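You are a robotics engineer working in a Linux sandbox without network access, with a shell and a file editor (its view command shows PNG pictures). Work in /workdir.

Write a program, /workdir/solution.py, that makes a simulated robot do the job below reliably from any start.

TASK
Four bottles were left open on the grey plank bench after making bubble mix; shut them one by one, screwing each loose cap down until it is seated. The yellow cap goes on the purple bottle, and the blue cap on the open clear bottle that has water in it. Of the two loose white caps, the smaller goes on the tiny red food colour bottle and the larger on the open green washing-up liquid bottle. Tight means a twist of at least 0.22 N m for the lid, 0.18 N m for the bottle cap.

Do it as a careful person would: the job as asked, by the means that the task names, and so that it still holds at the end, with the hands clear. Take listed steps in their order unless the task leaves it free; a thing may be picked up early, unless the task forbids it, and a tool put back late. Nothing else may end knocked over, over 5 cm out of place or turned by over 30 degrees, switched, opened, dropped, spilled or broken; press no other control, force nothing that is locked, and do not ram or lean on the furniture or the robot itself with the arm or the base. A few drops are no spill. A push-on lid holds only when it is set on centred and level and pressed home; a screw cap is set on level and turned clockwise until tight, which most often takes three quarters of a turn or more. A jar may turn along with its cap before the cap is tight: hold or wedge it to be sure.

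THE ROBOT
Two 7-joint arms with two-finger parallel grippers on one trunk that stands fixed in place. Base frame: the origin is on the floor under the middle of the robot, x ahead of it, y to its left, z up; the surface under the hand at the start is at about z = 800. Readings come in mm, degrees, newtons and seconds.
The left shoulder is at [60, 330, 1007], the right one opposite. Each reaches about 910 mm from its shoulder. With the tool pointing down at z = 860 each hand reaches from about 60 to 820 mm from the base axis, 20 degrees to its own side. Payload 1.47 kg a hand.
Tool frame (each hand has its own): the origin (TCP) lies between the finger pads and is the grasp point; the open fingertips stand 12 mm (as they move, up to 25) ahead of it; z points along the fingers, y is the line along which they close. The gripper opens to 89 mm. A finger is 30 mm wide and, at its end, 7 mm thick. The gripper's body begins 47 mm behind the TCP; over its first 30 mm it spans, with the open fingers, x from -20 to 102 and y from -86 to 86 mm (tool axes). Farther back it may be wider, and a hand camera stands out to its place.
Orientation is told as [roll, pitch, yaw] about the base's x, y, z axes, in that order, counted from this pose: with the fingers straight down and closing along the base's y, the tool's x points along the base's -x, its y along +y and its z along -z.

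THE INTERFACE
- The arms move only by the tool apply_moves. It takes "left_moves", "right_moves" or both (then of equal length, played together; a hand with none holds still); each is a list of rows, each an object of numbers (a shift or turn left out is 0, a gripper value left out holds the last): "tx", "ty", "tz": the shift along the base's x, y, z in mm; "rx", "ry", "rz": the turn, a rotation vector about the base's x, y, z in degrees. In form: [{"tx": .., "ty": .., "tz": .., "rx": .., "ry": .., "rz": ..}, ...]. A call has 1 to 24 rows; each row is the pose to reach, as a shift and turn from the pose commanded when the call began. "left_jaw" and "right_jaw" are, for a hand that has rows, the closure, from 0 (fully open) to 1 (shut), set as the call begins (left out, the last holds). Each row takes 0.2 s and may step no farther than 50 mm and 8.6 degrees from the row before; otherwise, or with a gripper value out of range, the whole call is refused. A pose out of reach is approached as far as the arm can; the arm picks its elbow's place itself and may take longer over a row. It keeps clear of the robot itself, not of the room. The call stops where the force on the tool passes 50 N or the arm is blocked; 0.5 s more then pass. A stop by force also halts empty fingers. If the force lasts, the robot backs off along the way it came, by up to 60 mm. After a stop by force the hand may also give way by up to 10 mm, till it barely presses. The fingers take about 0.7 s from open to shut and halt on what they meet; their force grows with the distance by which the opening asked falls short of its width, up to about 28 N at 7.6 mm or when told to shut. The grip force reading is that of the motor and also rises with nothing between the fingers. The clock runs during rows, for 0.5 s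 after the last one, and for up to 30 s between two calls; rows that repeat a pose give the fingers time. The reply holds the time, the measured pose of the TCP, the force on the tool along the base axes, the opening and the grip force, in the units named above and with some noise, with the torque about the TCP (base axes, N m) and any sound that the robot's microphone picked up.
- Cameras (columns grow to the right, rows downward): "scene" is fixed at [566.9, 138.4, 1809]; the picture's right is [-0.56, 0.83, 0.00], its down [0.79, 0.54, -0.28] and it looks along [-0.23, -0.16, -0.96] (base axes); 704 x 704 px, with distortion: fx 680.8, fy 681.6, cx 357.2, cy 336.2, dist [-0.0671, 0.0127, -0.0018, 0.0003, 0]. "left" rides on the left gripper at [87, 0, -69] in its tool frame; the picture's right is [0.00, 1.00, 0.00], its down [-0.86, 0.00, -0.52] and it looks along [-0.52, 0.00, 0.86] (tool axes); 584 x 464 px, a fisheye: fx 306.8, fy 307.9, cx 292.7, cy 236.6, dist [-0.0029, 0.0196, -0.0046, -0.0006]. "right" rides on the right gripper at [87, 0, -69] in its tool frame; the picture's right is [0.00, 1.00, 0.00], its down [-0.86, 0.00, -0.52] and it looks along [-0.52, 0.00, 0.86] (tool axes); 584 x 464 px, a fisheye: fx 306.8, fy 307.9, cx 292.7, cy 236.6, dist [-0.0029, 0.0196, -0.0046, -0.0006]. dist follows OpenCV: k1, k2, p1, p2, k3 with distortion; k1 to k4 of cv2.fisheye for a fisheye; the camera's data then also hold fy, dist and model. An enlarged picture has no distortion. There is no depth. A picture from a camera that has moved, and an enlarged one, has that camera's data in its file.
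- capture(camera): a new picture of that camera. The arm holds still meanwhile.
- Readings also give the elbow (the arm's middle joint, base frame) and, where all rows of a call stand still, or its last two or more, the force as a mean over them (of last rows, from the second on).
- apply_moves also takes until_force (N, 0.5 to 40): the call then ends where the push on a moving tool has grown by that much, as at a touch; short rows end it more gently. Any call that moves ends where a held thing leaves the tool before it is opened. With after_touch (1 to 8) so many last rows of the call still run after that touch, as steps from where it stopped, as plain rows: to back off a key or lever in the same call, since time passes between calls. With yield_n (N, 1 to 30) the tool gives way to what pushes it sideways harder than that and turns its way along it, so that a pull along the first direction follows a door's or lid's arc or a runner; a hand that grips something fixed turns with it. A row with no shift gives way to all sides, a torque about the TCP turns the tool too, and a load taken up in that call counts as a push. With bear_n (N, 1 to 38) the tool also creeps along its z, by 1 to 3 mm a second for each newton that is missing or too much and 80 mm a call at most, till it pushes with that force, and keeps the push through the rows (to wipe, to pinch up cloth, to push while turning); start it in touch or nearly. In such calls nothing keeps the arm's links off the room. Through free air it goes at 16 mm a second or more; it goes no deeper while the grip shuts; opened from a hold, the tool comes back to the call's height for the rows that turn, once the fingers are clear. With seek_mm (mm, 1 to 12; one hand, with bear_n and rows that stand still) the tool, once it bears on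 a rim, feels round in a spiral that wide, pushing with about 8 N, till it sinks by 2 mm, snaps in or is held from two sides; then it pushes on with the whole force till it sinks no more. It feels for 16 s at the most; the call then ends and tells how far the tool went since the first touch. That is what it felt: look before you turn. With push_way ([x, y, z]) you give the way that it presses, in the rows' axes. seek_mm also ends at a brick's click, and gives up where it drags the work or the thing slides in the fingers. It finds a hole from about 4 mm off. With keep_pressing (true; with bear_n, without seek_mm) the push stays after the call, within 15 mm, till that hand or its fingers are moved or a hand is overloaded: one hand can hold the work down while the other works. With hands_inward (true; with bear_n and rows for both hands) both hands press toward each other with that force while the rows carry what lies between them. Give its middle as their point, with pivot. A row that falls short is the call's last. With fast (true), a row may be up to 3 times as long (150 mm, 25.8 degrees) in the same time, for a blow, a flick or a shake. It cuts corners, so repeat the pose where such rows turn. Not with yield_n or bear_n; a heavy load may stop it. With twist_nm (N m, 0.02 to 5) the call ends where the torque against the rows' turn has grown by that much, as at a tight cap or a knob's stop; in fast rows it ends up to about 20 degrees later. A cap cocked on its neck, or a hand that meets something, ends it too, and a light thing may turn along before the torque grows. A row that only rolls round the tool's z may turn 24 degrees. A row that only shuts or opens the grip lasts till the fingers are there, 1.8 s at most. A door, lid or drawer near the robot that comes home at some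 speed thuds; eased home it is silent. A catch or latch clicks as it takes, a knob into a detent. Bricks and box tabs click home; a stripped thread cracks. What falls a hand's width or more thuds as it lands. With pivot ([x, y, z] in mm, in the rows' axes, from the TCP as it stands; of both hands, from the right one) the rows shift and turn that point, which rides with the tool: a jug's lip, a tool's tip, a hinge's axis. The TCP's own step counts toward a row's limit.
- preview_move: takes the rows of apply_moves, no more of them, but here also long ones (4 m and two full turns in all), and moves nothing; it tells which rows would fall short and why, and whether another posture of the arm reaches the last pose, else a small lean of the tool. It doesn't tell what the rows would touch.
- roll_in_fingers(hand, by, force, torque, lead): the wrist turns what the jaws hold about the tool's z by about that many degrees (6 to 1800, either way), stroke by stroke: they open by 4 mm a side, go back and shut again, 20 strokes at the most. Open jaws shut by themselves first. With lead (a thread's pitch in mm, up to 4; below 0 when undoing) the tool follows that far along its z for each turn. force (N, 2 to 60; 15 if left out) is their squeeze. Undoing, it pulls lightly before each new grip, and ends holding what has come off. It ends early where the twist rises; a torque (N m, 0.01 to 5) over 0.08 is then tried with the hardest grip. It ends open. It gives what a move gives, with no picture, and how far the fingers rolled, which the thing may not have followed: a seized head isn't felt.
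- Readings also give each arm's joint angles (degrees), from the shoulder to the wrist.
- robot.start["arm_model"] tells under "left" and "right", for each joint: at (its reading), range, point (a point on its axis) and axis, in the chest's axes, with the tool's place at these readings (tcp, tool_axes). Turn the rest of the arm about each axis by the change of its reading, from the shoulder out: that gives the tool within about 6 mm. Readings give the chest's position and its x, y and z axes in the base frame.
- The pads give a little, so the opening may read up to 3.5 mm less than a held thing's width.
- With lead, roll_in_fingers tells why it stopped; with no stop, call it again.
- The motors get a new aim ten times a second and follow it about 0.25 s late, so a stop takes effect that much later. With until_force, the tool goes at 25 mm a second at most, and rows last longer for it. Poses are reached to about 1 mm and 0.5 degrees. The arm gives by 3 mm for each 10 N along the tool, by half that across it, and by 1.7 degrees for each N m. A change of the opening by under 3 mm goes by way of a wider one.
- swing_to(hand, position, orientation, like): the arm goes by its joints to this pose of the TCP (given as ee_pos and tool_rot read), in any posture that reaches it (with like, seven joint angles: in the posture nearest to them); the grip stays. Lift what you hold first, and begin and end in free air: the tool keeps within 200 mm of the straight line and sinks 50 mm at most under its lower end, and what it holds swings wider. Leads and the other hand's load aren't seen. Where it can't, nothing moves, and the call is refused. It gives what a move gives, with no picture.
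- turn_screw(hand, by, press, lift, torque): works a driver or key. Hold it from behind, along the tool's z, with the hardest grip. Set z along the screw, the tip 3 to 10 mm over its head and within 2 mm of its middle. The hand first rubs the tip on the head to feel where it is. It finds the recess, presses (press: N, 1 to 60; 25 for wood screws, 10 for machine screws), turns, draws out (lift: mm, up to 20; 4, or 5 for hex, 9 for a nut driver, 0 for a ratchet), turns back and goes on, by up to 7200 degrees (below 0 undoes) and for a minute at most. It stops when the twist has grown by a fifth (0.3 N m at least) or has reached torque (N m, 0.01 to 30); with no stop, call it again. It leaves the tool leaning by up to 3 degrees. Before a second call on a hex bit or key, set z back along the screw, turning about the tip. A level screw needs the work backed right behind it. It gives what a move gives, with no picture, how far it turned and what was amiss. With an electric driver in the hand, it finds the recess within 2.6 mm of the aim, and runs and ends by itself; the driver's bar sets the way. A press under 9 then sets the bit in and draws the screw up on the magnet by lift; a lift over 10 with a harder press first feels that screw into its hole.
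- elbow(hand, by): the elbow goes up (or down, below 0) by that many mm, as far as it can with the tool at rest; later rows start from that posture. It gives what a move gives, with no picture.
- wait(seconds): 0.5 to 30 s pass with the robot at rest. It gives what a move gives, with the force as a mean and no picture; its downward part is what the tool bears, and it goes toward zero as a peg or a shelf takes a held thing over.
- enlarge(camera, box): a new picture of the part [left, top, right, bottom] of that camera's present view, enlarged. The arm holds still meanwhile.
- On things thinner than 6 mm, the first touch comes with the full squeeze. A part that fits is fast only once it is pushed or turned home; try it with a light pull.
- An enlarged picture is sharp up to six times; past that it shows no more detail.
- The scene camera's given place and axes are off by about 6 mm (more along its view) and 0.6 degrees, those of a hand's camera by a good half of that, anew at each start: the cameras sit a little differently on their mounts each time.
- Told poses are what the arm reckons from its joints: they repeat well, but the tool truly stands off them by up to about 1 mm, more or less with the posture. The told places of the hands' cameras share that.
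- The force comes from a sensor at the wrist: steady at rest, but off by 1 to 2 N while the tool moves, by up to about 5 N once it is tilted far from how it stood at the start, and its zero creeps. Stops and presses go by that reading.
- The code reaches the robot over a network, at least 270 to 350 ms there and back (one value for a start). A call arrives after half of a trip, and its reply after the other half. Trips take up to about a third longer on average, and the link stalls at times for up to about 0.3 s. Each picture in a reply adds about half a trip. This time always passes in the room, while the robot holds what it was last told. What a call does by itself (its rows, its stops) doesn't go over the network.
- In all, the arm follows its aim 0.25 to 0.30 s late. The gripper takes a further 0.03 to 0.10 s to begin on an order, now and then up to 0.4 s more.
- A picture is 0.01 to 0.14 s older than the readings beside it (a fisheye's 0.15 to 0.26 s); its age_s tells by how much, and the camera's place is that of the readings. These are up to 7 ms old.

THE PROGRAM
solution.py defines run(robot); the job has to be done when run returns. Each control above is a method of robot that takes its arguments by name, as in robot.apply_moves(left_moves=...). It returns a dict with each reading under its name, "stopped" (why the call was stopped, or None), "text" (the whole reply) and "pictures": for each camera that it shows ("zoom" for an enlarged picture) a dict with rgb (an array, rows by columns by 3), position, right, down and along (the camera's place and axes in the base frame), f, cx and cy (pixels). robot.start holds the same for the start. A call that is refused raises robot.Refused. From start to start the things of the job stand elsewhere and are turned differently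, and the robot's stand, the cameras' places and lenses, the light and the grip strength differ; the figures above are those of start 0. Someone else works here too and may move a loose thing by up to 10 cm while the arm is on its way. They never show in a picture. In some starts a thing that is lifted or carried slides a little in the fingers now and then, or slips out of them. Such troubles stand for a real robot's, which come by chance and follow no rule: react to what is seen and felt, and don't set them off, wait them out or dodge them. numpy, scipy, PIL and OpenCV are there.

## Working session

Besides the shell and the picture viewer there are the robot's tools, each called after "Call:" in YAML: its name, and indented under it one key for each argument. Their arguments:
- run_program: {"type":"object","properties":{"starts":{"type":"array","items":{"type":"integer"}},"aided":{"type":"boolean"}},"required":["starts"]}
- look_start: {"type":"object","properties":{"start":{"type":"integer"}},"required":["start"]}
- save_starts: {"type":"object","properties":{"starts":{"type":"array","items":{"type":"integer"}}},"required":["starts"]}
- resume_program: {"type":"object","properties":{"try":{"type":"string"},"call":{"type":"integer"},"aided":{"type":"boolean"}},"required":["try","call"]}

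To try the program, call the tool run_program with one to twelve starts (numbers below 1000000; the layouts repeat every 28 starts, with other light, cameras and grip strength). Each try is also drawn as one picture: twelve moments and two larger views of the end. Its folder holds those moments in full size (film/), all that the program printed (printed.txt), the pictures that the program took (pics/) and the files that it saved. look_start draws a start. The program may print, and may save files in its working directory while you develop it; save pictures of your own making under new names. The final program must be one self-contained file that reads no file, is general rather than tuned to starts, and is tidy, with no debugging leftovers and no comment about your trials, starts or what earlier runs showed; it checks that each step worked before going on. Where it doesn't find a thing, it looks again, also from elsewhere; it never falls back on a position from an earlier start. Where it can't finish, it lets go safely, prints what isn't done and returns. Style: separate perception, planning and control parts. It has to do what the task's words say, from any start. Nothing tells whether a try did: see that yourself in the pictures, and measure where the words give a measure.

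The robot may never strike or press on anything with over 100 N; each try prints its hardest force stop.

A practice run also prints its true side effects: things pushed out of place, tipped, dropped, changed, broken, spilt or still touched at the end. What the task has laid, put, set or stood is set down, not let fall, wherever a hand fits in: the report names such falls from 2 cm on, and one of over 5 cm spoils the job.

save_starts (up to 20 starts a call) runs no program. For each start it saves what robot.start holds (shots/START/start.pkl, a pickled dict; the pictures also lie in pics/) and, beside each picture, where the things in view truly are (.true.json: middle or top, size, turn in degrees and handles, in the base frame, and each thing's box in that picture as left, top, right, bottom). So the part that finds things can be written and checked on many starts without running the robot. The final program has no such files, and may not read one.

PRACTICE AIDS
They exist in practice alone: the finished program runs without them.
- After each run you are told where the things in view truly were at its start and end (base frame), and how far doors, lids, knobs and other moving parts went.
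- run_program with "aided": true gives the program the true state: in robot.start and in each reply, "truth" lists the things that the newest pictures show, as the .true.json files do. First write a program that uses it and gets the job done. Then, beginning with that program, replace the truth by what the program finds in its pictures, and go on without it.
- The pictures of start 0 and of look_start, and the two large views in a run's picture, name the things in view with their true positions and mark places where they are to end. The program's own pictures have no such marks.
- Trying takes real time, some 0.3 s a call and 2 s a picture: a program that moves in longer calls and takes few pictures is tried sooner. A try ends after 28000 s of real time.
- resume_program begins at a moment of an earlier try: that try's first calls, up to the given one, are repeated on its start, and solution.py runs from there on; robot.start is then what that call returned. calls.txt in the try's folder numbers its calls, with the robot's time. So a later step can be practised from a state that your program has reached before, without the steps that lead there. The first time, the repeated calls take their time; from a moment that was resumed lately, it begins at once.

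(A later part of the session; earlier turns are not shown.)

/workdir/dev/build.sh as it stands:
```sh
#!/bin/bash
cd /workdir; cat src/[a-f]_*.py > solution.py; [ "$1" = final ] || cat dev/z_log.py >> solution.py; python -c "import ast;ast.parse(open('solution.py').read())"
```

```bash
cd /workdir && cat src/d_motion.py src/e_lookout.py
```

```text
# ======================================================================================
# Control: moving one hand
# ======================================================================================

LEVEL = np.diag([-1.0, 1.0, -1.0])      # the tool's axes at orientation [0, 0, 0]
ROW_KEYS = ("tx", "ty", "tz", "rx", "ry", "rz")
MAX_ROWS = 24


def note(*words):
    pass


class Link:
    """The robot, with its newest readings."""

    def __init__(self, robot):
        self.robot = robot
        self.readings = robot.start

    def call(self, name, **arguments):
        try:
            reply = getattr(self.robot, name)(**arguments)
        except self.robot.Refused as refusal:
            raise Setback(f"{name} was refused: {refusal}") from None
        if "t" in reply:
            self.readings = reply
        return reply

    def picture(self, camera, box=None):
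        if box is None:
            return self.call("capture", camera=camera)["pictures"][camera]
        return self.call("enlarge", camera=camera, box=[int(v) for v in box])["pictures"]["zoom"]


class Hand:
    """One hand.  Moves are reckoned from the commanded pose, which is steadier than the measured one."""

    def __init__(self, link, side, arm):
        self.link, self.side, self.arm = link, side, arm
        self.asked = FULL_OPENING
        self.take_stock()

    def take_stock(self):
        self.aim, self.aim_axes, self.arrivals = self.position, self.axes, 1

    def reading(self, name):
        return np.array(self.link.readings[f"{self.side}_{name}"])

    @property
    def position(self):
        return self.reading("ee_pos")

    @property
    def axes(self):
        return Rotation.from_euler("xyz", self.reading("tool_rot"), degrees=True).as_matrix() @ LEVEL

    @property
    def opening(self):
        return float(self.reading("width"))

    @property
    def gripping(self):
        """Whether something keeps the fingers from closing as far as they were asked to."""
        return bool(self.opening > self.asked + 1.5)

    @property
    def pointing_down(self):
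        return self.axes[2, 2] < -0.99

    @property
    def torque(self):
        return self.reading("ft_torque")

    @property
    def heading(self):
        """The way the hand faces, counted so that no turn crosses the wrist's limit."""
        return self.unwound(heading_of(self.aim_axes[:, 0] + self.aim_axes[:, 2]), self.aim)

    @property
    def body(self):
        """All that may hide something from a camera, as spheres: the arm with its bends, the hand, its load."""
        shape = np.vstack([hand_shape(self.opening), [[0.0, 0.0, 21.0, 26.0]] * self.gripping or np.zeros((0, 4))])
        arm = self.arm.links(self.reading("joint angles"))[0] + [0.0, 0.0, 0.0, 55.0]
        return np.vstack([arm, placed(shape, self.position, self.axes)])

    def unwound(self, heading, position):
        bearing = self.arm.bearing(position)
        return bearing + wrap(heading - bearing)

    def play(self, rows, opening=None, **options):
        """Run rows (shift and turn); returns why the robot stopped them, if it did."""
        rows = np.array(rows, float)
        options[f"{self.side}_moves"] = [dict(zip(ROW_KEYS, row)) for row in rows.tolist()]
        if opening is not None:
            self.asked = opening
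            options[f"{self.side}_jaw"] = float(np.clip(1.0 - opening / FULL_OPENING, 0.0, 1.0))
        stopped = self.link.call("apply_moves", **options)["stopped"]
        self.aim = self.aim + rows[-1, :3]
        self.aim_axes = Rotation.from_rotvec(rows[-1, 3:], degrees=True).as_matrix() @ self.aim_axes
        if stopped or "bear_n" in options:
            self.take_stock()
        return stopped

    def shift(self, offset, turn=(0.0, 0.0, 0.0), step=45.0, settle=1, **options):
        """A straight move, in as many calls as it needs; returns why the robot stopped, if it did."""
        whole = np.concatenate([offset, turn])
        turn_step = 20.0 if options.get("fast") else 8.0
        count = int(max(1, np.ceil(np.linalg.norm(offset) / step), np.ceil(np.linalg.norm(turn) / turn_step)))
        shares = np.minimum(np.arange(count + settle + 1) / count, 1.0)
        for first in range(0, len(shares) - 1, MAX_ROWS - 2):
            part = shares[first + 1:first + MAX_ROWS - 1] - shares[first]
            stopped = self.play(part[:, None] * whole, **options)
            if stopped:
                return stopped
        return None

    def go(self, position, axes=None, **options):
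        """Move straight through free air and check the arrival."""
        for attempt in range(3):
            turn = Rotation.from_matrix((self.aim_axes if axes is None else axes) @ self.aim_axes.T)
            stopped = self.shift(position - self.aim, turn.as_rotvec(degrees=True), **options)
            if stopped:
                raise Setback(f"the {self.side} hand was stopped: {stopped}")
            turn = Rotation.from_matrix(self.aim_axes @ self.axes.T)
            if np.linalg.norm(position - self.position) < 3.0 and turn.magnitude() < np.radians(1.5):
                self.arrivals = min(self.arrivals + 1, 5)
                self.aim = self.aim + (self.position - self.aim) / self.arrivals
                return
            note("off", position - self.position, round(np.degrees(turn.magnitude()), 1))
            if attempt:
                self.take_stock()
        raise Setback(f"the {self.side} hand does not get to {np.round(position)}")

    def face(self, position, heading, **options):
        """Go to a pose with the fingers pointing down, turning the way that the wrist allows."""
        turn = self.unwound(heading, position) - self.heading
        if abs(turn) > 170.0:
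            share = 1.0 - 90.0 / abs(turn)
            stopped = self.shift(share * (position - self.aim), share * turn * UP, settle=0, fast=True, **options)
            if stopped:
                raise Setback(f"the {self.side} hand was stopped: {stopped}")
        self.go(position, tool_axes(heading), fast=abs(turn) > 30.0, **options)

    def tilt(self, pivot, axes):
        """Turn the tool to these axes about a point that stands still."""
        turn = Rotation.from_matrix(axes @ self.aim_axes.T).as_rotvec(degrees=True)
        count = int(np.linalg.norm(turn) / 8.0) + 1
        turns = np.minimum(np.arange(1, count + 2) / count, 1.0)[:, None] * turn
        lever = self.aim - pivot
        stopped = self.play(np.hstack([Rotation.from_rotvec(turns, degrees=True).apply(lever) - lever, turns]))
        if stopped:
            raise Setback(f"the {self.side} hand was stopped: {stopped}")

    def rise(self, z):
        if self.aim[2] < z - 1.0:
            self.go(at(self.aim, z))

    def touch_down(self, position, force):
        """Lower the hand toward a place; returns whether it met something on the way."""
        return bool(self.shift(position - self.aim, step=5.0, settle=0, until_force=force))

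    def swing(self, position, axes, posture):
        """Change the arm's posture, high above the bench."""
        orientation = Rotation.from_matrix(axes @ LEVEL.T).as_euler("xyz", degrees=True)
        reply = self.link.call("swing_to", hand=self.side, position=position.tolist(),
                               orientation=orientation.tolist(), like=posture.tolist())
        self.take_stock()
        if reply["stopped"] or np.linalg.norm(position - self.position) > 15.0:
            raise Setback(f"the {self.side} arm did not swing to {np.round(position)}")

    def open_to(self, opening):
        self.play([np.zeros(6)], opening)
        if np.linalg.norm(self.position - self.aim) > 1.5 and not self.gripping:
            self.take_stock()
        return self.opening

# ======================================================================================
# Control: keeping track of the things
# ======================================================================================


class Lookout:
    """Knows where the things stand, and takes the looks that keep this up to date."""

    def __init__(self, link, planner, hands):
        self.eyes, self.planner, self.hands = Eyes(link), planner, hands
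        self.places = {}          # the bottles, and the caps that lie on the bench
        self.capped = {}          # the bottles that have their cap on, and how far it stands above the mouth
        self.carried = None       # the cap that is in a hand
        self.alarms = []          # the things that were missed on the way, and where
        self.tours = Counter()    # how often the hands have gone looking for a thing in vain

    def looks(self, thing):
        return looks_of(thing, self.capped.get(thing))

    def wanted(self):
        """The things that should be on the bench."""
        return BOTTLES + tuple(b.cap for b in BOTTLES if b not in self.capped and b.cap != self.carried)

    def visible(self, picture, thing):
        """Whether a picture should show the thing if it stands where it did."""
        looks, eye = self.looks(thing), picture.pose[0]
        point = at(self.places[thing], looks.top)
        if not picture.shows(point, 25.0) or np.linalg.norm((point - eye)[:2]) > 1.3 * (eye - point)[2]:
            return False
        arms = np.vstack([hand.body for hand in self.hands.values()])
        arms = arms[np.linalg.norm(arms[:, :3] - eye, axis=1) > arms[:, 3]]
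        others = [c for t, xy in self.places.items() if t != thing for c in columns_of(t, xy)]
        return in_sight(eye, point, looks.circles[0][1], arms, np.array(others))

    def survey(self):
        """Find everything, and learn how the cameras sit by seeing the same things with each of them."""
        wide, groups = self.eyes.picture("scene"), {}
        for thing in self.wanted():
            sighting = self.eyes.search(wide, self.looks(thing), *BENCH_AREA)
            if sighting:
                groups[thing], self.places[thing] = [sighting], sighting.xy
        note("survey", [(t.name[:3], round(g[0].score, 2)) for t, g in groups.items()])
        marks = [thing for thing in groups if thing.colour != "clear"]
        for hand in self.hands.values() if marks else ():
            shoulder = hand.arm.shoulder[:2]
            out = np.mean(sorted((self.places[t] - shoulder for t in marks), key=np.linalg.norm)[:4], 0)
            xy = shoulder + out * np.clip(np.linalg.norm(out), 420.0, 600.0) / np.linalg.norm(out)
            for twist in (-110.0, 0.0, 110.0):
                hand.face(at(xy, 1020.0), hand.arm.bearing(xy) + twist)
                picture = self.eyes.picture(hand.side)
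                for thing in marks:
                    if self.visible(picture, thing):
                        sighting = self.eyes.spot(picture, self.looks(thing), self.places[thing], 30.0)
                        groups[thing] += [sighting] if sighting else []
            hand.face(self.planner.rest(hand.side), 0.0)
        self.eyes.rig.learn(groups.values())
        for thing, group in groups.items():
            self.places[thing] = group[0].xy
            note(thing.name, len(group), self.places[thing], np.std([s.xy for s in group], 0), thing)
        note(self.eyes.rig.mounts)

    def absent(self, *cameras):
        """The things that a camera should show at their places but does not, each with that picture."""
        unchecked = list(self.places)
        for camera in cameras:
            wide = self.eyes.picture(camera) if unchecked else None
            for thing in [thing for thing in unchecked if self.visible(wide, thing)]:
                unchecked.remove(thing)
                if not self.eyes.confirms(wide, self.looks(thing), self.places[thing]):
                    note("gone", camera, thing.name, self.places[thing], thing)
                    yield thing, wide

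    def make_sure(self, *cameras):
        """Check that nothing was moved.  What was missed and then found at the same place is hard to see there."""
        for thing, wide in self.absent(*cameras):
            xy = self.places[thing]
            if any(missed == thing and np.linalg.norm(xy - place) < 6.0 for missed, place in self.alarms):
                sighting = self.eyes.search(wide, self.looks(thing), xy, np.full(2, NUDGE))
                if not sighting or np.linalg.norm(sighting.xy - xy) < 8.0:
                    continue
            self.alarms.append((thing, self.places.pop(thing)))
            raise Setback(f"the {thing.name} is no longer seen at {np.round(xy)}")

    def glimpse(self, hand, thing, within):
        """A close sighting of a thing with a hand's camera, or None if it is not near its place."""
        xy, looks = self.places[thing], self.looks(thing).in_any_light
        close = self.eyes.close_up(self.eyes.picture(hand.side), at(xy, looks.top))
        sighting = self.eyes.spot(close, looks, xy, within)
        note("sight", thing.name, sighting and (sighting.xy, round(sighting.score, 2)), xy, thing, *([thing.cap] if thing in self.capped else []))
        return sighting

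    def sight(self, hand, thing, within=10.0):
        """Measure a thing's place closely with a hand's camera."""
        sighting = self.glimpse(hand, thing, within)
        if not sighting:
            del self.places[thing]
            raise Setback(f"the {hand.side} camera does not show the {thing.name} where it was")
        self.places[thing] = sighting.xy
        return sighting

    def grasp(self, hand, cap, before=None):
        """Where the middle of a held cap is, from the TCP: at first on the bench, later wherever it slid."""
        position, axes = hand.position, hand.axes
        if before is None:
            centres = grid(at(position, BENCH + cap.height / 2), 4.0, 0.2)
        else:
            centres = position + axes @ before + np.arange(-14.0, 14.0, 0.25)[:, None] * axes[:, 2]
        close = self.eyes.close_up(self.eyes.picture(hand.side), centres.mean(0), 38.0)
        score, centre, _ = best_pose(close, cap, centres, UP, 3.0)
        note("held", round(score, 2), (centre - position) @ axes, position, hand.opening, cap)
        if score < 0.45 or not hand.gripping:
            raise Setback(f"the {cap.name} does not sit level in the fingers")
        return (centre - position) @ axes

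    def update(self, *needed):
        """With the arms out of the way: find again whatever is missing or was moved."""
        for thing, _ in self.absent("scene"):
            del self.places[thing]
        self.search("scene", *BENCH_AREA)
        sought = [thing for thing in self.missing() if (thing in needed or thing in BOTTLES) and self.tours[thing] < 2]
        for hand, xy in self.viewpoints():
            if all(thing in self.places for thing in sought):
                break
            hand.face(at(xy, SWING_Z), hand.arm.bearing(xy))
            self.search(hand.side, xy, np.array([190.0, 230.0]))
            hand.face(self.planner.rest(hand.side), 0.0)
        self.tours.update(thing for thing in sought if thing not in self.places)
        if self.places:
            self.planner.learn(self.places)

    def viewpoints(self):
        for out in (400.0, 600.0):
            for hand in (hand for hand in self.hands.values() if not hand.gripping):
                for bearing in (-30.0, 10.0):
                    yield hand, (hand.arm.shoulder + out * direction(bearing * np.sign(hand.arm.shoulder[1])))[:2]

    def missing(self):
        return [thing for thing in self.wanted() if thing not in self.places]

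    def search(self, camera, middle, half):
        """Look for the missing things in a box."""
        missing = self.missing()
        wide = self.eyes.picture(camera) if missing else None
        for thing in missing:
            sighting = self.eyes.search(wide, self.looks(thing), middle, half)
            note("search", camera, thing.name, sighting and (sighting.xy, round(sighting.score, 2)), thing)
            if sighting:
                self.places[thing] = sighting.xy
```

```bash
cd /workdir && cat src/f_job.py; cat dev/mock.py dev/load.py dev/find.py dev/mp.py
```

```text
# ======================================================================================
# Control: the job
# ======================================================================================

PITCH = 3.0               # lead of the threads
TWIST_MARGIN = 0.08       # twist beyond the least that counts as tight, N m
LEAST_TURN = 120.0        # a cap that jams before it has turned this far is cocked, not tight
PROBES = 14               # tries to find the neck with a cap
PATIENCE = 8              # setbacks after which a bottle is given up


class Job:
    def __init__(self, robot):
        self.link = Link(robot)
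        self.planner = Planner(robot.start)
        self.hands = {side: Hand(self.link, side, self.planner.arms[side]) for side in SIDES}
        self.lookout = Lookout(self.link, self.planner, self.hands)
        self.places = self.lookout.places
        self.grips = {}           # the hands whose fingers are round a bottle
        self.homes = {}           # where the things that were moved belong
        self.turned = Counter()   # how far each bottle's cap has been screwed on
        self.tight = set()
        self.trying = None        # hand, thing and heading of the approach that is under way

    # ---- going back to rest ------------------------------------------------------------

    def withdraw(self):
        """Put down whatever the hands hold and bring them to rest; one that holds a bottle goes last."""
        for hand in sorted(self.hands.values(), key=lambda hand: hand.side in self.grips):
            if hand.side in self.grips:
                self.let_go(hand)
            elif hand.gripping and self.lookout.carried:
                self.lay_down(hand, self.lookout.carried)
            elif hand.gripping or hand.asked == 0.0:
                hand.open_to(hand.opening + 14.0)
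            self.park(hand)
        self.lookout.carried = None

    def park(self, hand):
        place = self.planner.rest(hand.side)
        if hand.pointing_down and np.linalg.norm(hand.position - place) < 10.0:
            return
        if hand.pointing_down and hand.aim[2] < SWING_Z + 10.0:
            hand.rise(TRAVEL_Z)
            hand.face(place, 0.0)
        else:
            hand.rise(SWING_Z)
            hand.swing(place, tool_axes(0.0), hand.arm.pointing_down(place, 0.0))

    # ---- caps --------------------------------------------------------------------------

    def close_on(self, hand, cap):
        if abs(hand.open_to(0.0) - 2 * cap.radius) > 3.5:
            raise Setback(f"the fingers do not feel the {cap.name}")

    def pick_up(self, hand, cap, pick):
        """Take a cap from the bench; returns where its middle is, from the TCP."""
        self.trying = hand.side, cap, pick.heading
        hand.face(at(self.places[cap], TRAVEL_Z), pick.heading, opening=pick.opening)
        self.lookout.make_sure("scene", hand.side)
        hand.go(at(self.places[cap], cap.top + 42.0))
        xy = self.homes[cap] = self.lookout.sight(hand, cap).xy
        hand.go(at(xy, cap.top + CAP_GRIP), step=15.0)
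        del self.places[cap]
        self.close_on(hand, cap)
        self.lookout.carried = cap
        return self.lookout.grasp(hand, cap)

    def lay_down(self, hand, cap):
        """Put a held cap back on the bench."""
        if hand.aim[2] > cap.top + CAP_GRIP + 5.0:
            hand.rise(TRAVEL_Z)
            hand.face(self.planner.waiting_place(hand.side), 0.0)
            self.lookout.update()
            xy = self.planner.spot_for(hand.side, cap, self.places, self.homes[cap])
            if xy is None:
                raise Setback(f"there is no place to put the {cap.name} down")
            hand.face(at(xy, TRAVEL_Z), self.planner.pick(hand.side, cap, {**self.places, cap: xy}).heading)
            hand.go(at(xy, cap.top + CAP_GRIP + 22.0))
            hand.touch_down(at(xy, cap.top + CAP_GRIP - 4.0), 3.0)
        hand.open_to(2 * cap.radius + 14.0)
        self.lookout.carried, self.places[cap] = None, hand.position[:2]
        note("put down", hand.position, cap)

    def set_on(self, bottle, plan):
        """Fetch the cap and leave it on the neck, level but loose."""
        hand, cap, seat, hover = self.hands[plan.seat.side], bottle.cap, plan.seat, bottle.top + LOOK_RISE
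        self.trying = hand.side, bottle, seat.heading
        hand.face(at(self.places[bottle], overhead_z(bottle)), seat.stroke[0], opening=seat.opening)
        self.lookout.make_sure("scene", hand.side)
        sightings = []
        for heading in seat.stroke:
            hand.face(at(self.places[bottle], hover), heading)
            sightings.append(self.lookout.sight(hand, bottle))
        self.lookout.eyes.rig.learn([sightings])
        note("neck", [s.xy for s in sightings])
        hand.rise(TRAVEL_Z)

        grasp = self.pick_up(hand, cap, plan.pick)
        self.trying = hand.side, bottle, seat.heading
        hand.go(hand.aim + 25.0 * UP, settle=0)
        hand.go(self.planner.climb(plan.pick, bottle, self.places, hand.aim), settle=0)
        hand.face(at(self.places[bottle], overhead_z(bottle)), seat.heading)
        self.lookout.make_sure("scene", hand.side)
        hand.go(at(self.places[bottle], hover))
        self.lookout.sight(hand, bottle)
        self.find_neck(hand, bottle, self.lookout.grasp(hand, cap, grasp))

        hand.open_to(seat.opening)
        self.lookout.carried, self.lookout.capped[bottle] = None, LOOSE_RISE
        self.check_level(hand, bottle)

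    def find_neck(self, hand, bottle, grasp):
        """Lower the held cap, and again a little aside if it meets the rim, until it sinks over the neck."""
        cap, neck, misses = bottle.cap, self.places[bottle], []
        on_rim = bottle.top + cap.height / 2
        for _ in range(PROBES):
            aim = at(neck + next_probe(misses), on_rim) - hand.axes @ grasp
            hand.go(aim + (4.0 if misses else 9.0) * UP)
            hand.touch_down(aim - 14.0 * UP, 3.0)
            middle = hand.position + hand.axes @ grasp
            note("contact", middle - at(neck, on_rim), ((middle - at(neck, on_rim)) @ hand.axes)[:2], hand.reading("wrist_force"), cap, bottle)
            if abs(middle[2] - on_rim) > 2.0 or not hand.gripping:
                grasp = self.lookout.grasp(hand, cap, grasp)
                middle = hand.position + hand.axes @ grasp
            if middle[2] < on_rim - 6.0:
                self.places[bottle] = middle[:2]
                return
            misses.append(middle[:2] - neck)
            hand.shift((on_rim + 4.0 - middle[2]) * UP, settle=0)
        raise Setback(f"the {cap.name} does not go over the neck")

    def check_level(self, hand, bottle):
        """Look at the cap on its bottle, and take it off again unless it sits level and low on the neck."""
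        seat, xy = hand.aim, self.places[bottle]
        hand.rise(bottle.top + 55.0)
        sighting = self.lookout.glimpse(hand, bottle, 8.0)
        note("level", sighting and at(sighting.xy - xy, 0) @ hand.axes)
        if not sighting or np.linalg.norm(sighting.xy - xy) > 4.0:
            hand.go(at(seat, bottle.top + LOOSE_RISE + CAP_GRIP), step=15.0)
            self.take_off(hand, bottle)

    def take_off(self, hand, bottle):
        """Lift off a cap that sits badly, so that it can be set on anew."""
        del self.lookout.capped[bottle]
        self.tight.discard(bottle)
        self.close_on(hand, bottle.cap)
        self.lookout.carried = bottle.cap
        raise Setback(f"the {bottle.cap.name} does not sit level on its bottle")

    # ---- bottles -----------------------------------------------------------------------

    def take_hold(self, plan):
        hand, grip, bottle = self.hands[plan.holder], plan.grip, plan.grip.bottle
        self.trying = hand.side, bottle, grip.heading
        hand.swing(grip.overhead(self.places[bottle]), grip.axes, plan.posture)
        self.lookout.make_sure("scene", hand.side)
        low = grip.stand_off(self.places[bottle])
        hand.go(at(low, max(low[2], bottle.top - 10.0)), grip.axes, opening=grip.opening)
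        xy = self.lookout.sight(hand, bottle).xy
        hand.go(grip.stand_off(xy))
        self.lookout.make_sure("scene")
        self.grips[hand.side] = grip
        hand.go(grip.position(xy), step=12.0)
        self.squeeze(hand, bottle)
        return hand

    def squeeze(self, hand, bottle):
        width = hand.open_to(bottle.squeeze)
        note("holding", width, hand.reading("finger_force"), hand.reading("wrist_force"), bottle)
        if abs(width - (2 * bottle.radius - 2.0)) > 3.5 or not hand.gripping:
            raise Setback(f"the fingers do not feel the {bottle.name}")

    def carry(self, hand, route):
        """Carry a held bottle just above the bench, stand it down and let it settle."""
        grip = self.grips[hand.side]
        self.homes[grip.bottle] = self.homes.pop(grip.bottle, route[0])
        hand.go(hand.aim + CARRY_LIFT * UP, step=14.0, settle=0)
        for xy in route[1:]:
            hand.go(grip.position(xy) + CARRY_LIFT * UP, step=14.0, settle=0)
            note("carry", hand.position, hand.opening, grip.bottle)
        self.stand_down(hand)
        hand.open_to(2 * grip.bottle.radius + 8.0)
        note("stood", hand.position, grip.bottle)

    def stand_down(self, hand):
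        grip = self.grips[hand.side]
        xy = self.places[grip.bottle] = (hand.aim + grip.depth * grip.axes[:, 2])[:2]
        if hand.gripping and hand.aim[2] > grip.position(xy)[2] + 2.0:
            hand.touch_down(grip.position(xy) - 5.0 * UP, 4.0)

    def let_go(self, hand):
        if hand.gripping:
            self.stand_down(hand)
        grip = self.grips.pop(hand.side)
        hand.open_to(grip.opening)
        hand.go(grip.stand_off((hand.aim + grip.depth * grip.axes[:, 2])[:2]), step=15.0)

    def move_bottle(self, plan):
        self.carry(self.take_hold(plan), plan.route)

    # ---- screwing ----------------------------------------------------------------------

    def screw_down(self, bottle, plan):
        """Hold the bottle with one hand, where the other reaches it, and turn its cap tight."""
        holder, hand, seat = self.take_hold(plan), self.hands[plan.sequel.side], plan.sequel
        if len(plan.route) > 1:
            self.carry(holder, plan.route)
            holder.go(plan.grip.position(self.places[bottle]), step=5.0)
            self.squeeze(holder, bottle)
        hand.face(at(self.places[bottle], overhead_z(bottle)), seat.stroke[0], opening=seat.opening)
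        self.lookout.make_sure("scene")
        hand.go(at(self.places[bottle], bottle.top + 55.0))
        xy = self.lookout.sight(hand, bottle, 12.0).xy
        hand.go(at(xy, bottle.top + LOOSE_RISE + CAP_GRIP), step=15.0)
        self.tighten(hand, bottle, seat)
        hand.open_to(seat.opening)
        self.lookout.capped[bottle] = SEATED_RISE
        self.check_level(hand, bottle)
        self.tight.add(bottle)
        self.park(hand)
        if len(plan.route) > 1:
            self.carry(holder, plan.route[::-1])

    def tighten(self, hand, bottle, seat):
        """Turn the cap stroke by stroke, and in small steps once it resists, until it is tight."""
        goal, (first, last) = bottle.tight + TWIST_MARGIN, seat.stroke
        twist, strained, resists, zero = 0.0, 0.0, False, None
        while twist < goal:
            if self.turned[bottle] > 1100.0 or strained > 60.0:
                raise Setback(f"the {bottle.cap.name} does not get tight")
            if zero is not None and hand.heading - last < 6.0:
                hand.open_to(seat.opening)
                hand.face(at(self.places[bottle], bottle.top + SEATED_RISE + 1.0 + CAP_GRIP), first)
                zero = None
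            if zero is None:
                zero = hand.torque[2]
                self.close_on(hand, bottle.cap)
                note("regrip", hand.opening, hand.reading("wrist_force"), zero)
            before = hand.heading
            if resists:
                step = float(np.clip((goal - twist) / 0.04, 2.0, 6.0))
                hand.shift(np.zeros(3), -step * UP)
                strained += step
            elif self.turned[bottle] < 90.0:
                resists = hand.shift(np.zeros(3), (last - before) * UP, settle=0, twist_nm=0.08, bear_n=4.0)
            else:
                sink = PITCH * (last - before) / 360.0
                resists = hand.shift(sink * UP, (last - before) * UP, settle=0, twist_nm=0.08)
            self.turned[bottle] += before - hand.heading
            twist = hand.torque[2] - zero
            resists = resists or twist > 0.06
            note("turn", round(self.turned[bottle]), round(twist, 2), bool(resists), round(hand.position[2] - bottle.top, 1), hand.reading("wrist_force"), round(self.hands[other(hand.side)].torque[2], 2), bottle.cap, bottle)

    # ---- the order of the work ---------------------------------------------------------

    def advance(self, bottle):
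        """Take the next step toward shutting a bottle."""
        self.lookout.update(bottle.cap)
        for thing in self.lookout.missing():
            if thing in (bottle, bottle.cap):
                raise Setback(f"the {thing.name} is not found")
        plan = self.planner.next_step(bottle, self.places)
        if isinstance(plan, SetPlan):
            note("PLAN set", bottle.name, plan.seat.side, round(plan.pick.heading), round(plan.seat.heading), np.array(plan.seat.stroke))
            return self.set_on(bottle, plan)
        if plan and bottle in self.lookout.capped:
            note("PLAN screw", bottle.name, plan.holder, plan.grip.heading, np.array(plan.route).ravel(), np.array(plan.sequel.stroke))
            return self.screw_down(bottle, plan)
        plan = plan or self.planner.making_room(bottle, self.places)
        if plan is None:
            raise Setback(f"there is no room to work on the {bottle.name}")
        note("PLAN room", plan.grip.bottle.name, plan.holder, plan.grip.heading, np.array(plan.route).ravel())
        return self.move_bottle(plan)

    def strays(self, by):
        """The bottles that stand this far from where they belong, the one that was moved last first."""
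        return [thing for thing, home in reversed(self.homes.items())
                if thing in BOTTLES and thing in self.places and np.linalg.norm(self.places[thing] - home) > by]

    def put_back(self):
        """Carry one of the bottles that were moved aside back to its place."""
        self.lookout.update()
        for bottle in self.strays(22.0):
            plan = self.planner.putting_back(bottle, self.places, self.homes[bottle])
            if plan:
                note("PLAN back", plan.grip.bottle.name, plan.holder, plan.grip.heading, np.array(plan.route).ravel())
                return self.move_bottle(plan)
        return None

    def attempt(self, step, *arguments):
        """Take a step from rest; returns whether it went well."""
        self.trying = None
        try:
            self.withdraw()
            step(*arguments)
        except Setback as setback:
            print(f"Setback: {setback}.")
            note("state", *BOTTLES, *CAPS)
            self.planner.failures += [self.trying] if self.trying else []
            return False
        return True

    def work(self):
        self.attempt(self.lookout.survey)
        setbacks = Counter()
        for _ in range(60):
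            left = [bottle for bottle in BOTTLES if bottle not in self.tight and setbacks[bottle] < PATIENCE]
            if not left:
                break
            bottle = min(left, key=lambda bottle: setbacks[bottle] // 3)
            setbacks[bottle] += not self.attempt(self.advance, bottle)
            if sum(setbacks.values()) > 6:
                return
        for _ in range(2 * len(BOTTLES)):
            if self.strays(30.0):
                self.attempt(self.put_back)
        for _ in range(3):
            if self.attempt(self.lookout.update):
                break


def run(robot):
    job = Job(robot)
    job.work()
    print("tight:", [b.name for b in job.tight])
exec(open('/workdir/dev/plan_test.py').read().split("if __name__")[0])
import copy
class Mock:
    class Refused(Exception): pass
    def __init__(s,n,trouble=0.0):
        s.rng=np.random.default_rng(n); s.trouble=trouble
        s.start=start(n%28); s.P=places_of(n%28); s.P0=dict(s.P); s.C=clutter_of(s.P)
        s.arms={k:Arm(s.start,k) for k in SIDES}
        s.pos={k:np.array(s.start[k+'_ee_pos']) for k in SIDES}
        s.ax={k:Rotation.from_euler('xyz',s.start[k+'_tool_rot'],degrees=True).as_matrix()@LEVEL for k in SIDES}
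        s.q={k:np.array(s.start[k+'_joint angles']) for k in SIDES}
        s.w={k:89. for k in SIDES}; s.held={k:None for k in SIDES}; s.tq={k:np.zeros(3) for k in SIDES}
        s.on={}; s.offs={}; s.z0={}; s.t=0; s.n=0; s.nudged=False; s.bias=s.rng.normal(0,0.8,2); s.wind=0
    def reply(s,stopped=None):
        r={'t':s.t,'stopped':stopped}; s.n+=1
        for k in SIDES:
            r.update({k+'_ee_pos':s.pos[k]+s.rng.normal(0,.3,3),k+'_tool_rot':Rotation.from_matrix(s.ax[k]@LEVEL.T).as_euler('xyz',degrees=True),k+'_width':s.w[k],k+'_finger_force':0,k+'_wrist_force':np.zeros(3),k+'_ft_torque':s.tq[k].copy(),k+'_joint angles':s.q[k]})
        return r
    def ik(s,k):
        q,ok=s.arms[k].inverse(s.pos[k],s.ax[k],s.q[k]); s.q[k]=q[0]
        if not ok[0]: print('   mock: hard to reach',k,s.pos[k])
    def swing_to(s,hand,position,orientation,like):
        s.pos[hand]=np.array(position); s.ax[hand]=Rotation.from_euler('xyz',orientation,degrees=True).as_matrix()@LEVEL; s.q[hand]=np.array(like); s.t+=3.5; s.ik(hand); return s.reply()
    def apply_moves(s,**a):
        k='left' if 'left_moves' in a else 'right'; rows=np.array([[r[x] for x in ROW_KEYS] for r in a[k+'_moves']])
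        d=np.diff(np.vstack([np.zeros(6),rows]),axis=0); m=3 if a.get('fast') else 1
        assert len(rows)<=24 and np.linalg.norm(d[:,:3],axis=1).max()<=50*m and np.linalg.norm(d[:,3:],axis=1).max()<=8.6*m,(rows,a)
        s.t+=0.2*len(rows)+0.9
        if k+'_jaw' in a:
            want=89*(1-a[k+'_jaw']); s.w[k]=want; s.held[k]=None; s.tq[k][:]=0
            for t in BOTTLES+CAPS:
                b=BOTTLES[CAPS.index(t)] if t in CAPS else t
                c=at(s.P[b],b.top+17) if t in CAPS and b in s.on else at(s.P[t],s.pos[k][2] if t in BOTTLES and s.ax[k][2,2]>-.5 else 829) if t in s.P else at(s.pos[k],s.pos[k][2]) if False else None
                if c is not None and np.linalg.norm(c-s.pos[k])<16 and want<2*t.radius: s.held[k]=t; s.w[k]=2*t.radius-1.5; s.offs[k]=c-s.pos[k]; s.z0[k]=s.pos[k][2]
            for t in CAPS:
                if t not in s.P and BOTTLES[CAPS.index(t)] not in s.on and s.capper==k:
                    if want>2*t.radius:
                        s.P[t]=s.pos[k][:2].copy()
                        if s.pos[k][2]>835: print('   mock: DROPPED',t.name,s.pos[k])
                    else: s.held[k]=t; s.w[k]=2*t.radius-1.5
            if s.held[k] in CAPS: s.P.pop(s.held[k],None); s.capper=k
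        p0,a0=s.pos[k].copy(),s.ax[k].copy(); last=0; stopped=None
        fine=np.vstack([np.linspace(u,v,6)[1:] for u,v in zip(np.vstack([np.zeros(6),rows]),rows)])
        for r in fine:
            s.pos[k]=p0+r[:3]; s.ax[k]=Rotation.from_rotvec(r[3:],degrees=True).as_matrix()@a0; h=s.held[k]
            if h in BOTTLES:
                s.P[h]=(s.pos[k]+s.offs[k])[:2]
                if a.get('until_force') and s.pos[k][2]<s.z0[k]: stopped='touch'; break
            if h in CAPS:
                b=BOTTLES[CAPS.index(h)]; e=s.P[b]-s.pos[k][:2]-s.bias; s.tq[k][:2]=0
                if b in s.on:
                    s.on[b]+=last-r[5]; last=r[5]; s.tq[k][2]=np.clip((s.on[b]-280)*.025,0,.42)
                    if a.get('twist_nm') and s.tq[k][2]>a['twist_nm']: stopped='twist'; break
                elif np.linalg.norm(e)<15 and s.pos[k][2]<b.top+h.height+13:
                    if np.linalg.norm(e)>1:
                        s.tq[k][:2]=np.cross(at(e/np.linalg.norm(e),0)*.013,6*UP)[:2]
                        if a.get('until_force'): stopped='touch'; break
                    elif s.pos[k][2]<b.top+19: s.on[b]=0.; stopped='touch'; break
                elif s.pos[k][2]<h.top+13 and a.get('until_force'): stopped='touch'; break
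                elif s.pos[k][2]>900 and s.rng.random()<s.trouble*.004:
                    s.P[h]=np.array([max(s.pos[k][0],s.P0[CAPS[0]][0]),s.pos[k][1]]); s.held[k]=None; s.w[k]=0; stopped='the held thing left the tool'; print('   mock: slip',s.P[h]); break
            if not s.nudged and s.rng.random()<s.trouble*.003 and h is None and s.pos[k][2]>950:
                Q={**s.P0,**s.P}; t,xy=nudge(Q,s.rng,s.C)
                if t in s.P and t not in s.held.values(): s.P[t]=xy; s.nudged=True; print('   mock: nudged',t.name,xy)
            cols=[c for t,xy in s.P.items() if t!=h and not (h in CAPS and t==b) for c in columns_of(t,xy)]+s.C
            g=gap_to_columns(placed(hand_shape(s.w[k]),s.pos[k],s.ax[k]),np.array(cols))
            if g<-4 and not getattr(s,'warned',0)==s.n: s.warned=s.n; print('   mock: COLLISION',k,s.pos[k],round(float(g)))
        s.ik(k); return s.reply(stopped)
    def capture(s,camera):
        d=dict(s.start['pictures'][camera]); s.t+=.4
        if camera!='scene':
            A=s.ax[camera]; d.update(position=s.pos[camera]+A@[87,0,-69],right=A@[0,1,0],down=A@[-.857,0,-.515],along=A@[-.515,0,.857])
        return {'pictures':{camera:d}}
    def enlarge(s,camera,box): return {'pictures':{'zoom':s.capture(camera)['pictures'][camera]}}
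def peaks(picture,looks,middle,half,scale,count=1):
    for t in BOTTLES+CAPS:
        if t in M.P and looks.circles in ([looks_of(t,r).circles for r in (LOOSE_RISE,SEATED_RISE)] if t in M.on else [looks_of(t).circles]) and (np.abs(M.P[t]-middle)<=half).all(): return [(.9,M.P[t]+M.rng.normal(0,.2,2))]
    for k,t in M.held.items():
        if t in CAPS and np.linalg.norm(M.pos[k][:2]-middle)<3: return [(.9,M.pos[k][:2].copy())]
    return [(0.,middle)]
def best_pose(picture,cap,centres,axes,scale):
    for k,t in M.held.items():
        if t==cap: return .8,M.pos[k]-(13+cap.height/2)*UP,UP
    return 0.,centres[0],UP
if len(sys.argv)>3: note=lambda *w: print('  ',*[x for x in w if not isinstance(x,(Cap,Bottle))])
for n in eval(sys.argv[1]):
    M=Mock(n,float(sys.argv[2])); print('==',n); run(M)
    print('  time',round(M.t),'calls',M.n,{b.colour:(round(M.on.get(b,-1)),round(np.linalg.norm(M.P[b]-M.P0[b]))) for b in BOTTLES},flush=True)
import sys,time,pickle,json; sys.path.insert(0,'/workdir/dev')
from truth import *
import glob
exec(''.join(open(f).read() for f in sorted(glob.glob('/workdir/src/[a-f]_*.py'))))
KEY={'purple':BOTTLES[0],'clear':BOTTLES[1],'red':BOTTLES[2],'green':BOTTLES[3],'yellow':CAPS[0],'blue':CAPS[1],'small':CAPS[2],'large':CAPS[3]}
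def places_of(s):
    t=truth(s); P={KEY[k]:np.array(v['centre'][:2]) for k,v in t.items()}
    P.setdefault(CAPS[2],P[CAPS[1]]+[0,290]); P.setdefault(CAPS[3],P[CAPS[1]]+[0,430]); return P
def zero(): return {c:np.zeros(6) for c in ('scene','left','right')}
np.set_printoptions(precision=2,suppress=True,linewidth=200)
def load_pic(path,mounts=None,camera=None):
    d=json.load(open(path+'.json')); d={k:(np.array(v) if isinstance(v,list) else v) for k,v in d.items()}
    d['rgb']=np.ascontiguousarray(cv2.imread(path+'.png')[...,::-1])
    return Picture(camera or path.split('_')[-1].replace('zoom','scene'),d,mounts or zero())
import sys,glob,re
# list the pictures that belong to call numbers: find.py rundir call...
d=sys.argv[1]
calls=[l.split() for l in open(d+'/calls.txt') if l[0].isdigit()]
pc=[int(c[0]) for c in calls if c[3] in('capture','enlarge')]
ps=sorted(p.split('/')[-1] for p in glob.glob(d+'/pics/*.png') if not p.split('/')[-1].startswith('000'))
ps.sort(key=lambda p:int(p.split('_')[0]))
m=dict(zip(pc,ps))
print(*[d.split('/')[-1]+'/pics/'+m[int(n)] for n in sys.argv[2:] if int(n) in m])
import pickle,sys,cv2,numpy as np
# usage: mp.py dir ncols size names...
d,nc,sz=sys.argv[1],int(sys.argv[2]),int(sys.argv[3])
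ims=[]
for n in sys.argv[4:]:
    im=cv2.imread(f'{d}/{n}')[...,::-1] if n.endswith('.png') else pickle.load(open(f'{d}/{n}.pkl','rb'))['rgb']
    k=sz/max(im.shape[:2]); im=cv2.resize(np.ascontiguousarray(im),None,fx=k,fy=k,interpolation=cv2.INTER_AREA)
    o=np.zeros((sz,sz,3),np.uint8); o[:im.shape[0],:im.shape[1]]=im[:sz,:sz]; cv2.putText(o,n,(5,15),0,0.5,(255,255,0)); ims.append(o)
while len(ims)%nc: ims.append(ims[0]*0)
cv2.imwrite('/workdir/dev/o.png',np.vstack([np.hstack(ims[i:i+nc]) for i in range(0,len(ims),nc)])[...,::-1])
```

```bash
cd /workdir && export OMP_NUM_THREADS=1 && dev/build.sh && (time python dev/mock.py '[0,5]' 0) 2>&1 | tail -20
```

```text
== 0
   mock: DROPPED blue cap [ 574.42  -89.56 1003.54]
   mock: COLLISION right [ 574.34  -89.55 1002.76] -10
Setback: the fingers do not feel the blue cap.
   mock: COLLISION right [ 574.34  -89.55 1002.76] -6
   mock: COLLISION right [ 574.34  -89.55 1011.2 ] -5
tight: ['green bottle', 'clear bottle', 'red bottle', 'purple bottle']
  time 561 calls 249 {'purple': (293, 0), 'clear': (292, 1), 'red': (293, 0), 'green': (293, 0)}
== 5
tight: ['green bottle', 'clear bottle', 'red bottle', 'purple bottle']
  time 591 calls 275 {'purple': (293, 0), 'clear': (292, 0), 'red': (293, 0), 'green': (293, 1)}

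real	0m18.970s
user	0m18.679s
sys	0m0.184s
```

Call:
run_program:
  starts: [6,18,3,24]
  aided: true

```text
start 6: the program ran to its end; ended at 769 s after 515 calls; force stops 3, the hardest at 56 N; side effects: soap was pushed out of place; picture: runs/022_start6/film.png
truly, at the start (base frame, mm): food colour bottle middle [740.0, 220.0, 836.0], turned 71.0 degrees; washing-up liquid bottle middle [727.0, -9.0, 881.0], turned -30.0 degrees; empty plastic bottle middle [634.0, -68.0, 892.0], turned 93.0 degrees; bubble mix bottle middle [672.0, -266.0, 866.0], turned -75.0 degrees; bottle cap middle [440.0, -230.0, 807.0], turned -90.0 degrees; lid middle [440.0, -90.0, 808.0], turned -90.0 degrees
truly, at the end (base frame, mm): food colour bottle middle [667.0, 224.0, 836.0], turned 71.0 degrees; washing-up liquid bottle middle [492.0, 487.0, 881.0], turned -7.0 degrees; empty plastic bottle middle [634.0, -69.0, 892.0], turned 94.0 degrees; bubble mix bottle middle [672.0, -266.0, 866.0], turned -73.0 degrees; lid middle [492.0, 487.0, 962.0], turned -62.0 degrees; lid middle [672.0, -266.0, 929.0], turned -15.0 degrees; bottle base middle [655.0, 500.0, 812.0], turned -80.0 degrees; sponge middle [660.0, -550.0, 816.0]
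truly, parts that move: air pump dial turns from 0 (shut) to 90 (open) degrees: 0 at the start, 0 to 0 on the way, 0 at the end; hand pump plunger slides from 0 (shut) to 50 (open) mm: -0 at the start, -0 to -0 on the way, -0 at the end
Setback: the large white cap does not sit level on its bottle.
Setback: the left hand was stopped: stopped in row 5 (left hand): the force on the tool passed its limit at 54 N (the readings are from after the stop); the commanded pose is now the measured one.
Setback: the left hand was stopped: stopped in row 5 (left hand): the force on the tool passed its limit at 55 N (the readings are from after the stop); the commanded pose is now the measured one.
Setback: the left hand was stopped: stopped in row 5 (left hand): the force on the tool passed its limit at 56 N (the readings are from after the stop); the commanded pose is now the measured one.
Setback: the large white cap does not sit level on its bottle.
Setback: the left hand was stopped: stopped in row 3 (left hand): the held thing left the tool; the commanded pose is now the measured one.
Setback: the green bottle is not found.
tight: ['clear bottle', 'red bottle', 'purple bottle']

start 18: the program ran to its end; ended at 580 s after 401 calls; force stops 0; side effects: none; picture: runs/022_start18/film.png
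truly, at the start (base frame, mm): food colour bottle middle [521.0, 87.0, 836.0], turned -102.0 degrees; washing-up liquid bottle middle [615.0, -50.0, 881.0], turned 111.0 degrees; empty plastic bottle middle [507.0, -116.0, 892.0], turned 80.0 degrees; bubble mix bottle middle [597.0, -224.0, 866.0], turned 175.0 degrees; lid middle [390.0, 60.0, 808.0], turned -90.0 degrees; lid middle [390.0, 200.0, 808.0], turned -90.0 degrees; bottle cap middle [390.0, -230.0, 807.0], turned -90.0 degrees; lid middle [390.0, -90.0, 808.0], turned -90.0 degrees
truly, at the end (base frame, mm): food colour bottle middle [522.0, 85.0, 836.0], turned -103.0 degrees; washing-up liquid bottle middle [616.0, -50.0, 881.0], turned 111.0 degrees; empty plastic bottle middle [508.0, -115.0, 892.0], turned 80.0 degrees; bubble mix bottle middle [597.0, -224.0, 866.0], turned 171.0 degrees; lid middle [597.0, -224.0, 929.0], turned -20.0 degrees; sponge middle [610.0, -550.0, 816.0]; bottle cap middle [508.0, -115.0, 979.0], turned -73.0 degrees; bottomless bottle middle [725.0, 400.0, 880.0], turned -60.0 degrees
truly, parts that move: air pump dial turns from 0 (shut) to 90 (open) degrees: 0 at the start, 0 to 0 on the way, 0 at the end
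tight: ['red bottle', 'purple bottle', 'clear bottle', 'green bottle']

start 3: the program ran to its end; ended at 664 s after 428 calls; force stops 0; side effects: none; picture: runs/022_start3/film.png
truly, at the start (base frame, mm): food colour bottle middle [782.0, 219.0, 836.0], turned 152.0 degrees; washing-up liquid bottle middle [771.0, 92.0, 881.0], turned 137.0 degrees; empty plastic bottle middle [604.0, -40.0, 892.0], turned 32.0 degrees; bubble mix bottle middle [594.0, -275.0, 866.0], turned -19.0 degrees; bottle cap middle [490.0, -180.0, 807.0], turned -90.0 degrees; lid middle [490.0, -40.0, 808.0], turned -90.0 degrees; lid middle [490.0, 110.0, 808.0], turned -90.0 degrees; lid middle [490.0, 250.0, 808.0], turned -90.0 degrees
truly, at the end (base frame, mm): food colour bottle middle [780.0, 217.0, 836.0], turned 152.0 degrees; washing-up liquid bottle middle [776.0, 88.0, 881.0], turned 134.0 degrees; empty plastic bottle middle [603.0, -41.0, 892.0], turned 32.0 degrees; bubble mix bottle middle [594.0, -276.0, 866.0], turned -20.0 degrees; lid middle [594.0, -276.0, 929.0], turned -38.0 degrees
truly, parts that move: air pump dial turns from 0 (shut) to 90 (open) degrees: 0 at the start, 0 to 0 on the way, 0 at the end
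tight: ['red bottle', 'clear bottle', 'green bottle', 'purple bottle']

start 24: the program ran to its end; ended at 856 s after 596 calls; force stops 0; side effects: none; picture: runs/022_start24/film.png
truly, at the start (base frame, mm): food colour bottle middle [731.0, 217.0, 836.0], turned 152.0 degrees; washing-up liquid bottle middle [792.0, 25.0, 881.0], turned -165.0 degrees; empty plastic bottle middle [806.0, -79.0, 892.0], turned -168.0 degrees; bubble mix bottle middle [721.0, -299.0, 866.0], turned -107.0 degrees; lid middle [490.0, -140.0, 808.0], turned -90.0 degrees; bottle cap middle [490.0, -280.0, 807.0], turned -90.0 degrees; bottle base middle [705.0, 450.0, 812.0], turned -80.0 degrees
truly, at the end (base frame, mm): food colour bottle middle [732.0, 218.0, 836.0], turned 153.0 degrees; washing-up liquid bottle middle [793.0, 25.0, 881.0], turned -165.0 degrees; empty plastic bottle middle [805.0, -79.0, 892.0], turned -179.0 degrees; bubble mix bottle middle [724.0, -300.0, 866.0], turned -112.0 degrees
truly, parts that move: air pump dial turns from 0 (shut) to 90 (open) degrees: 0 at the start, 0 to 0 on the way, 0 at the end
Setback: the blue cap does not go over the neck.
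tight: ['green bottle', 'red bottle', 'clear bottle', 'purple bottle']
```

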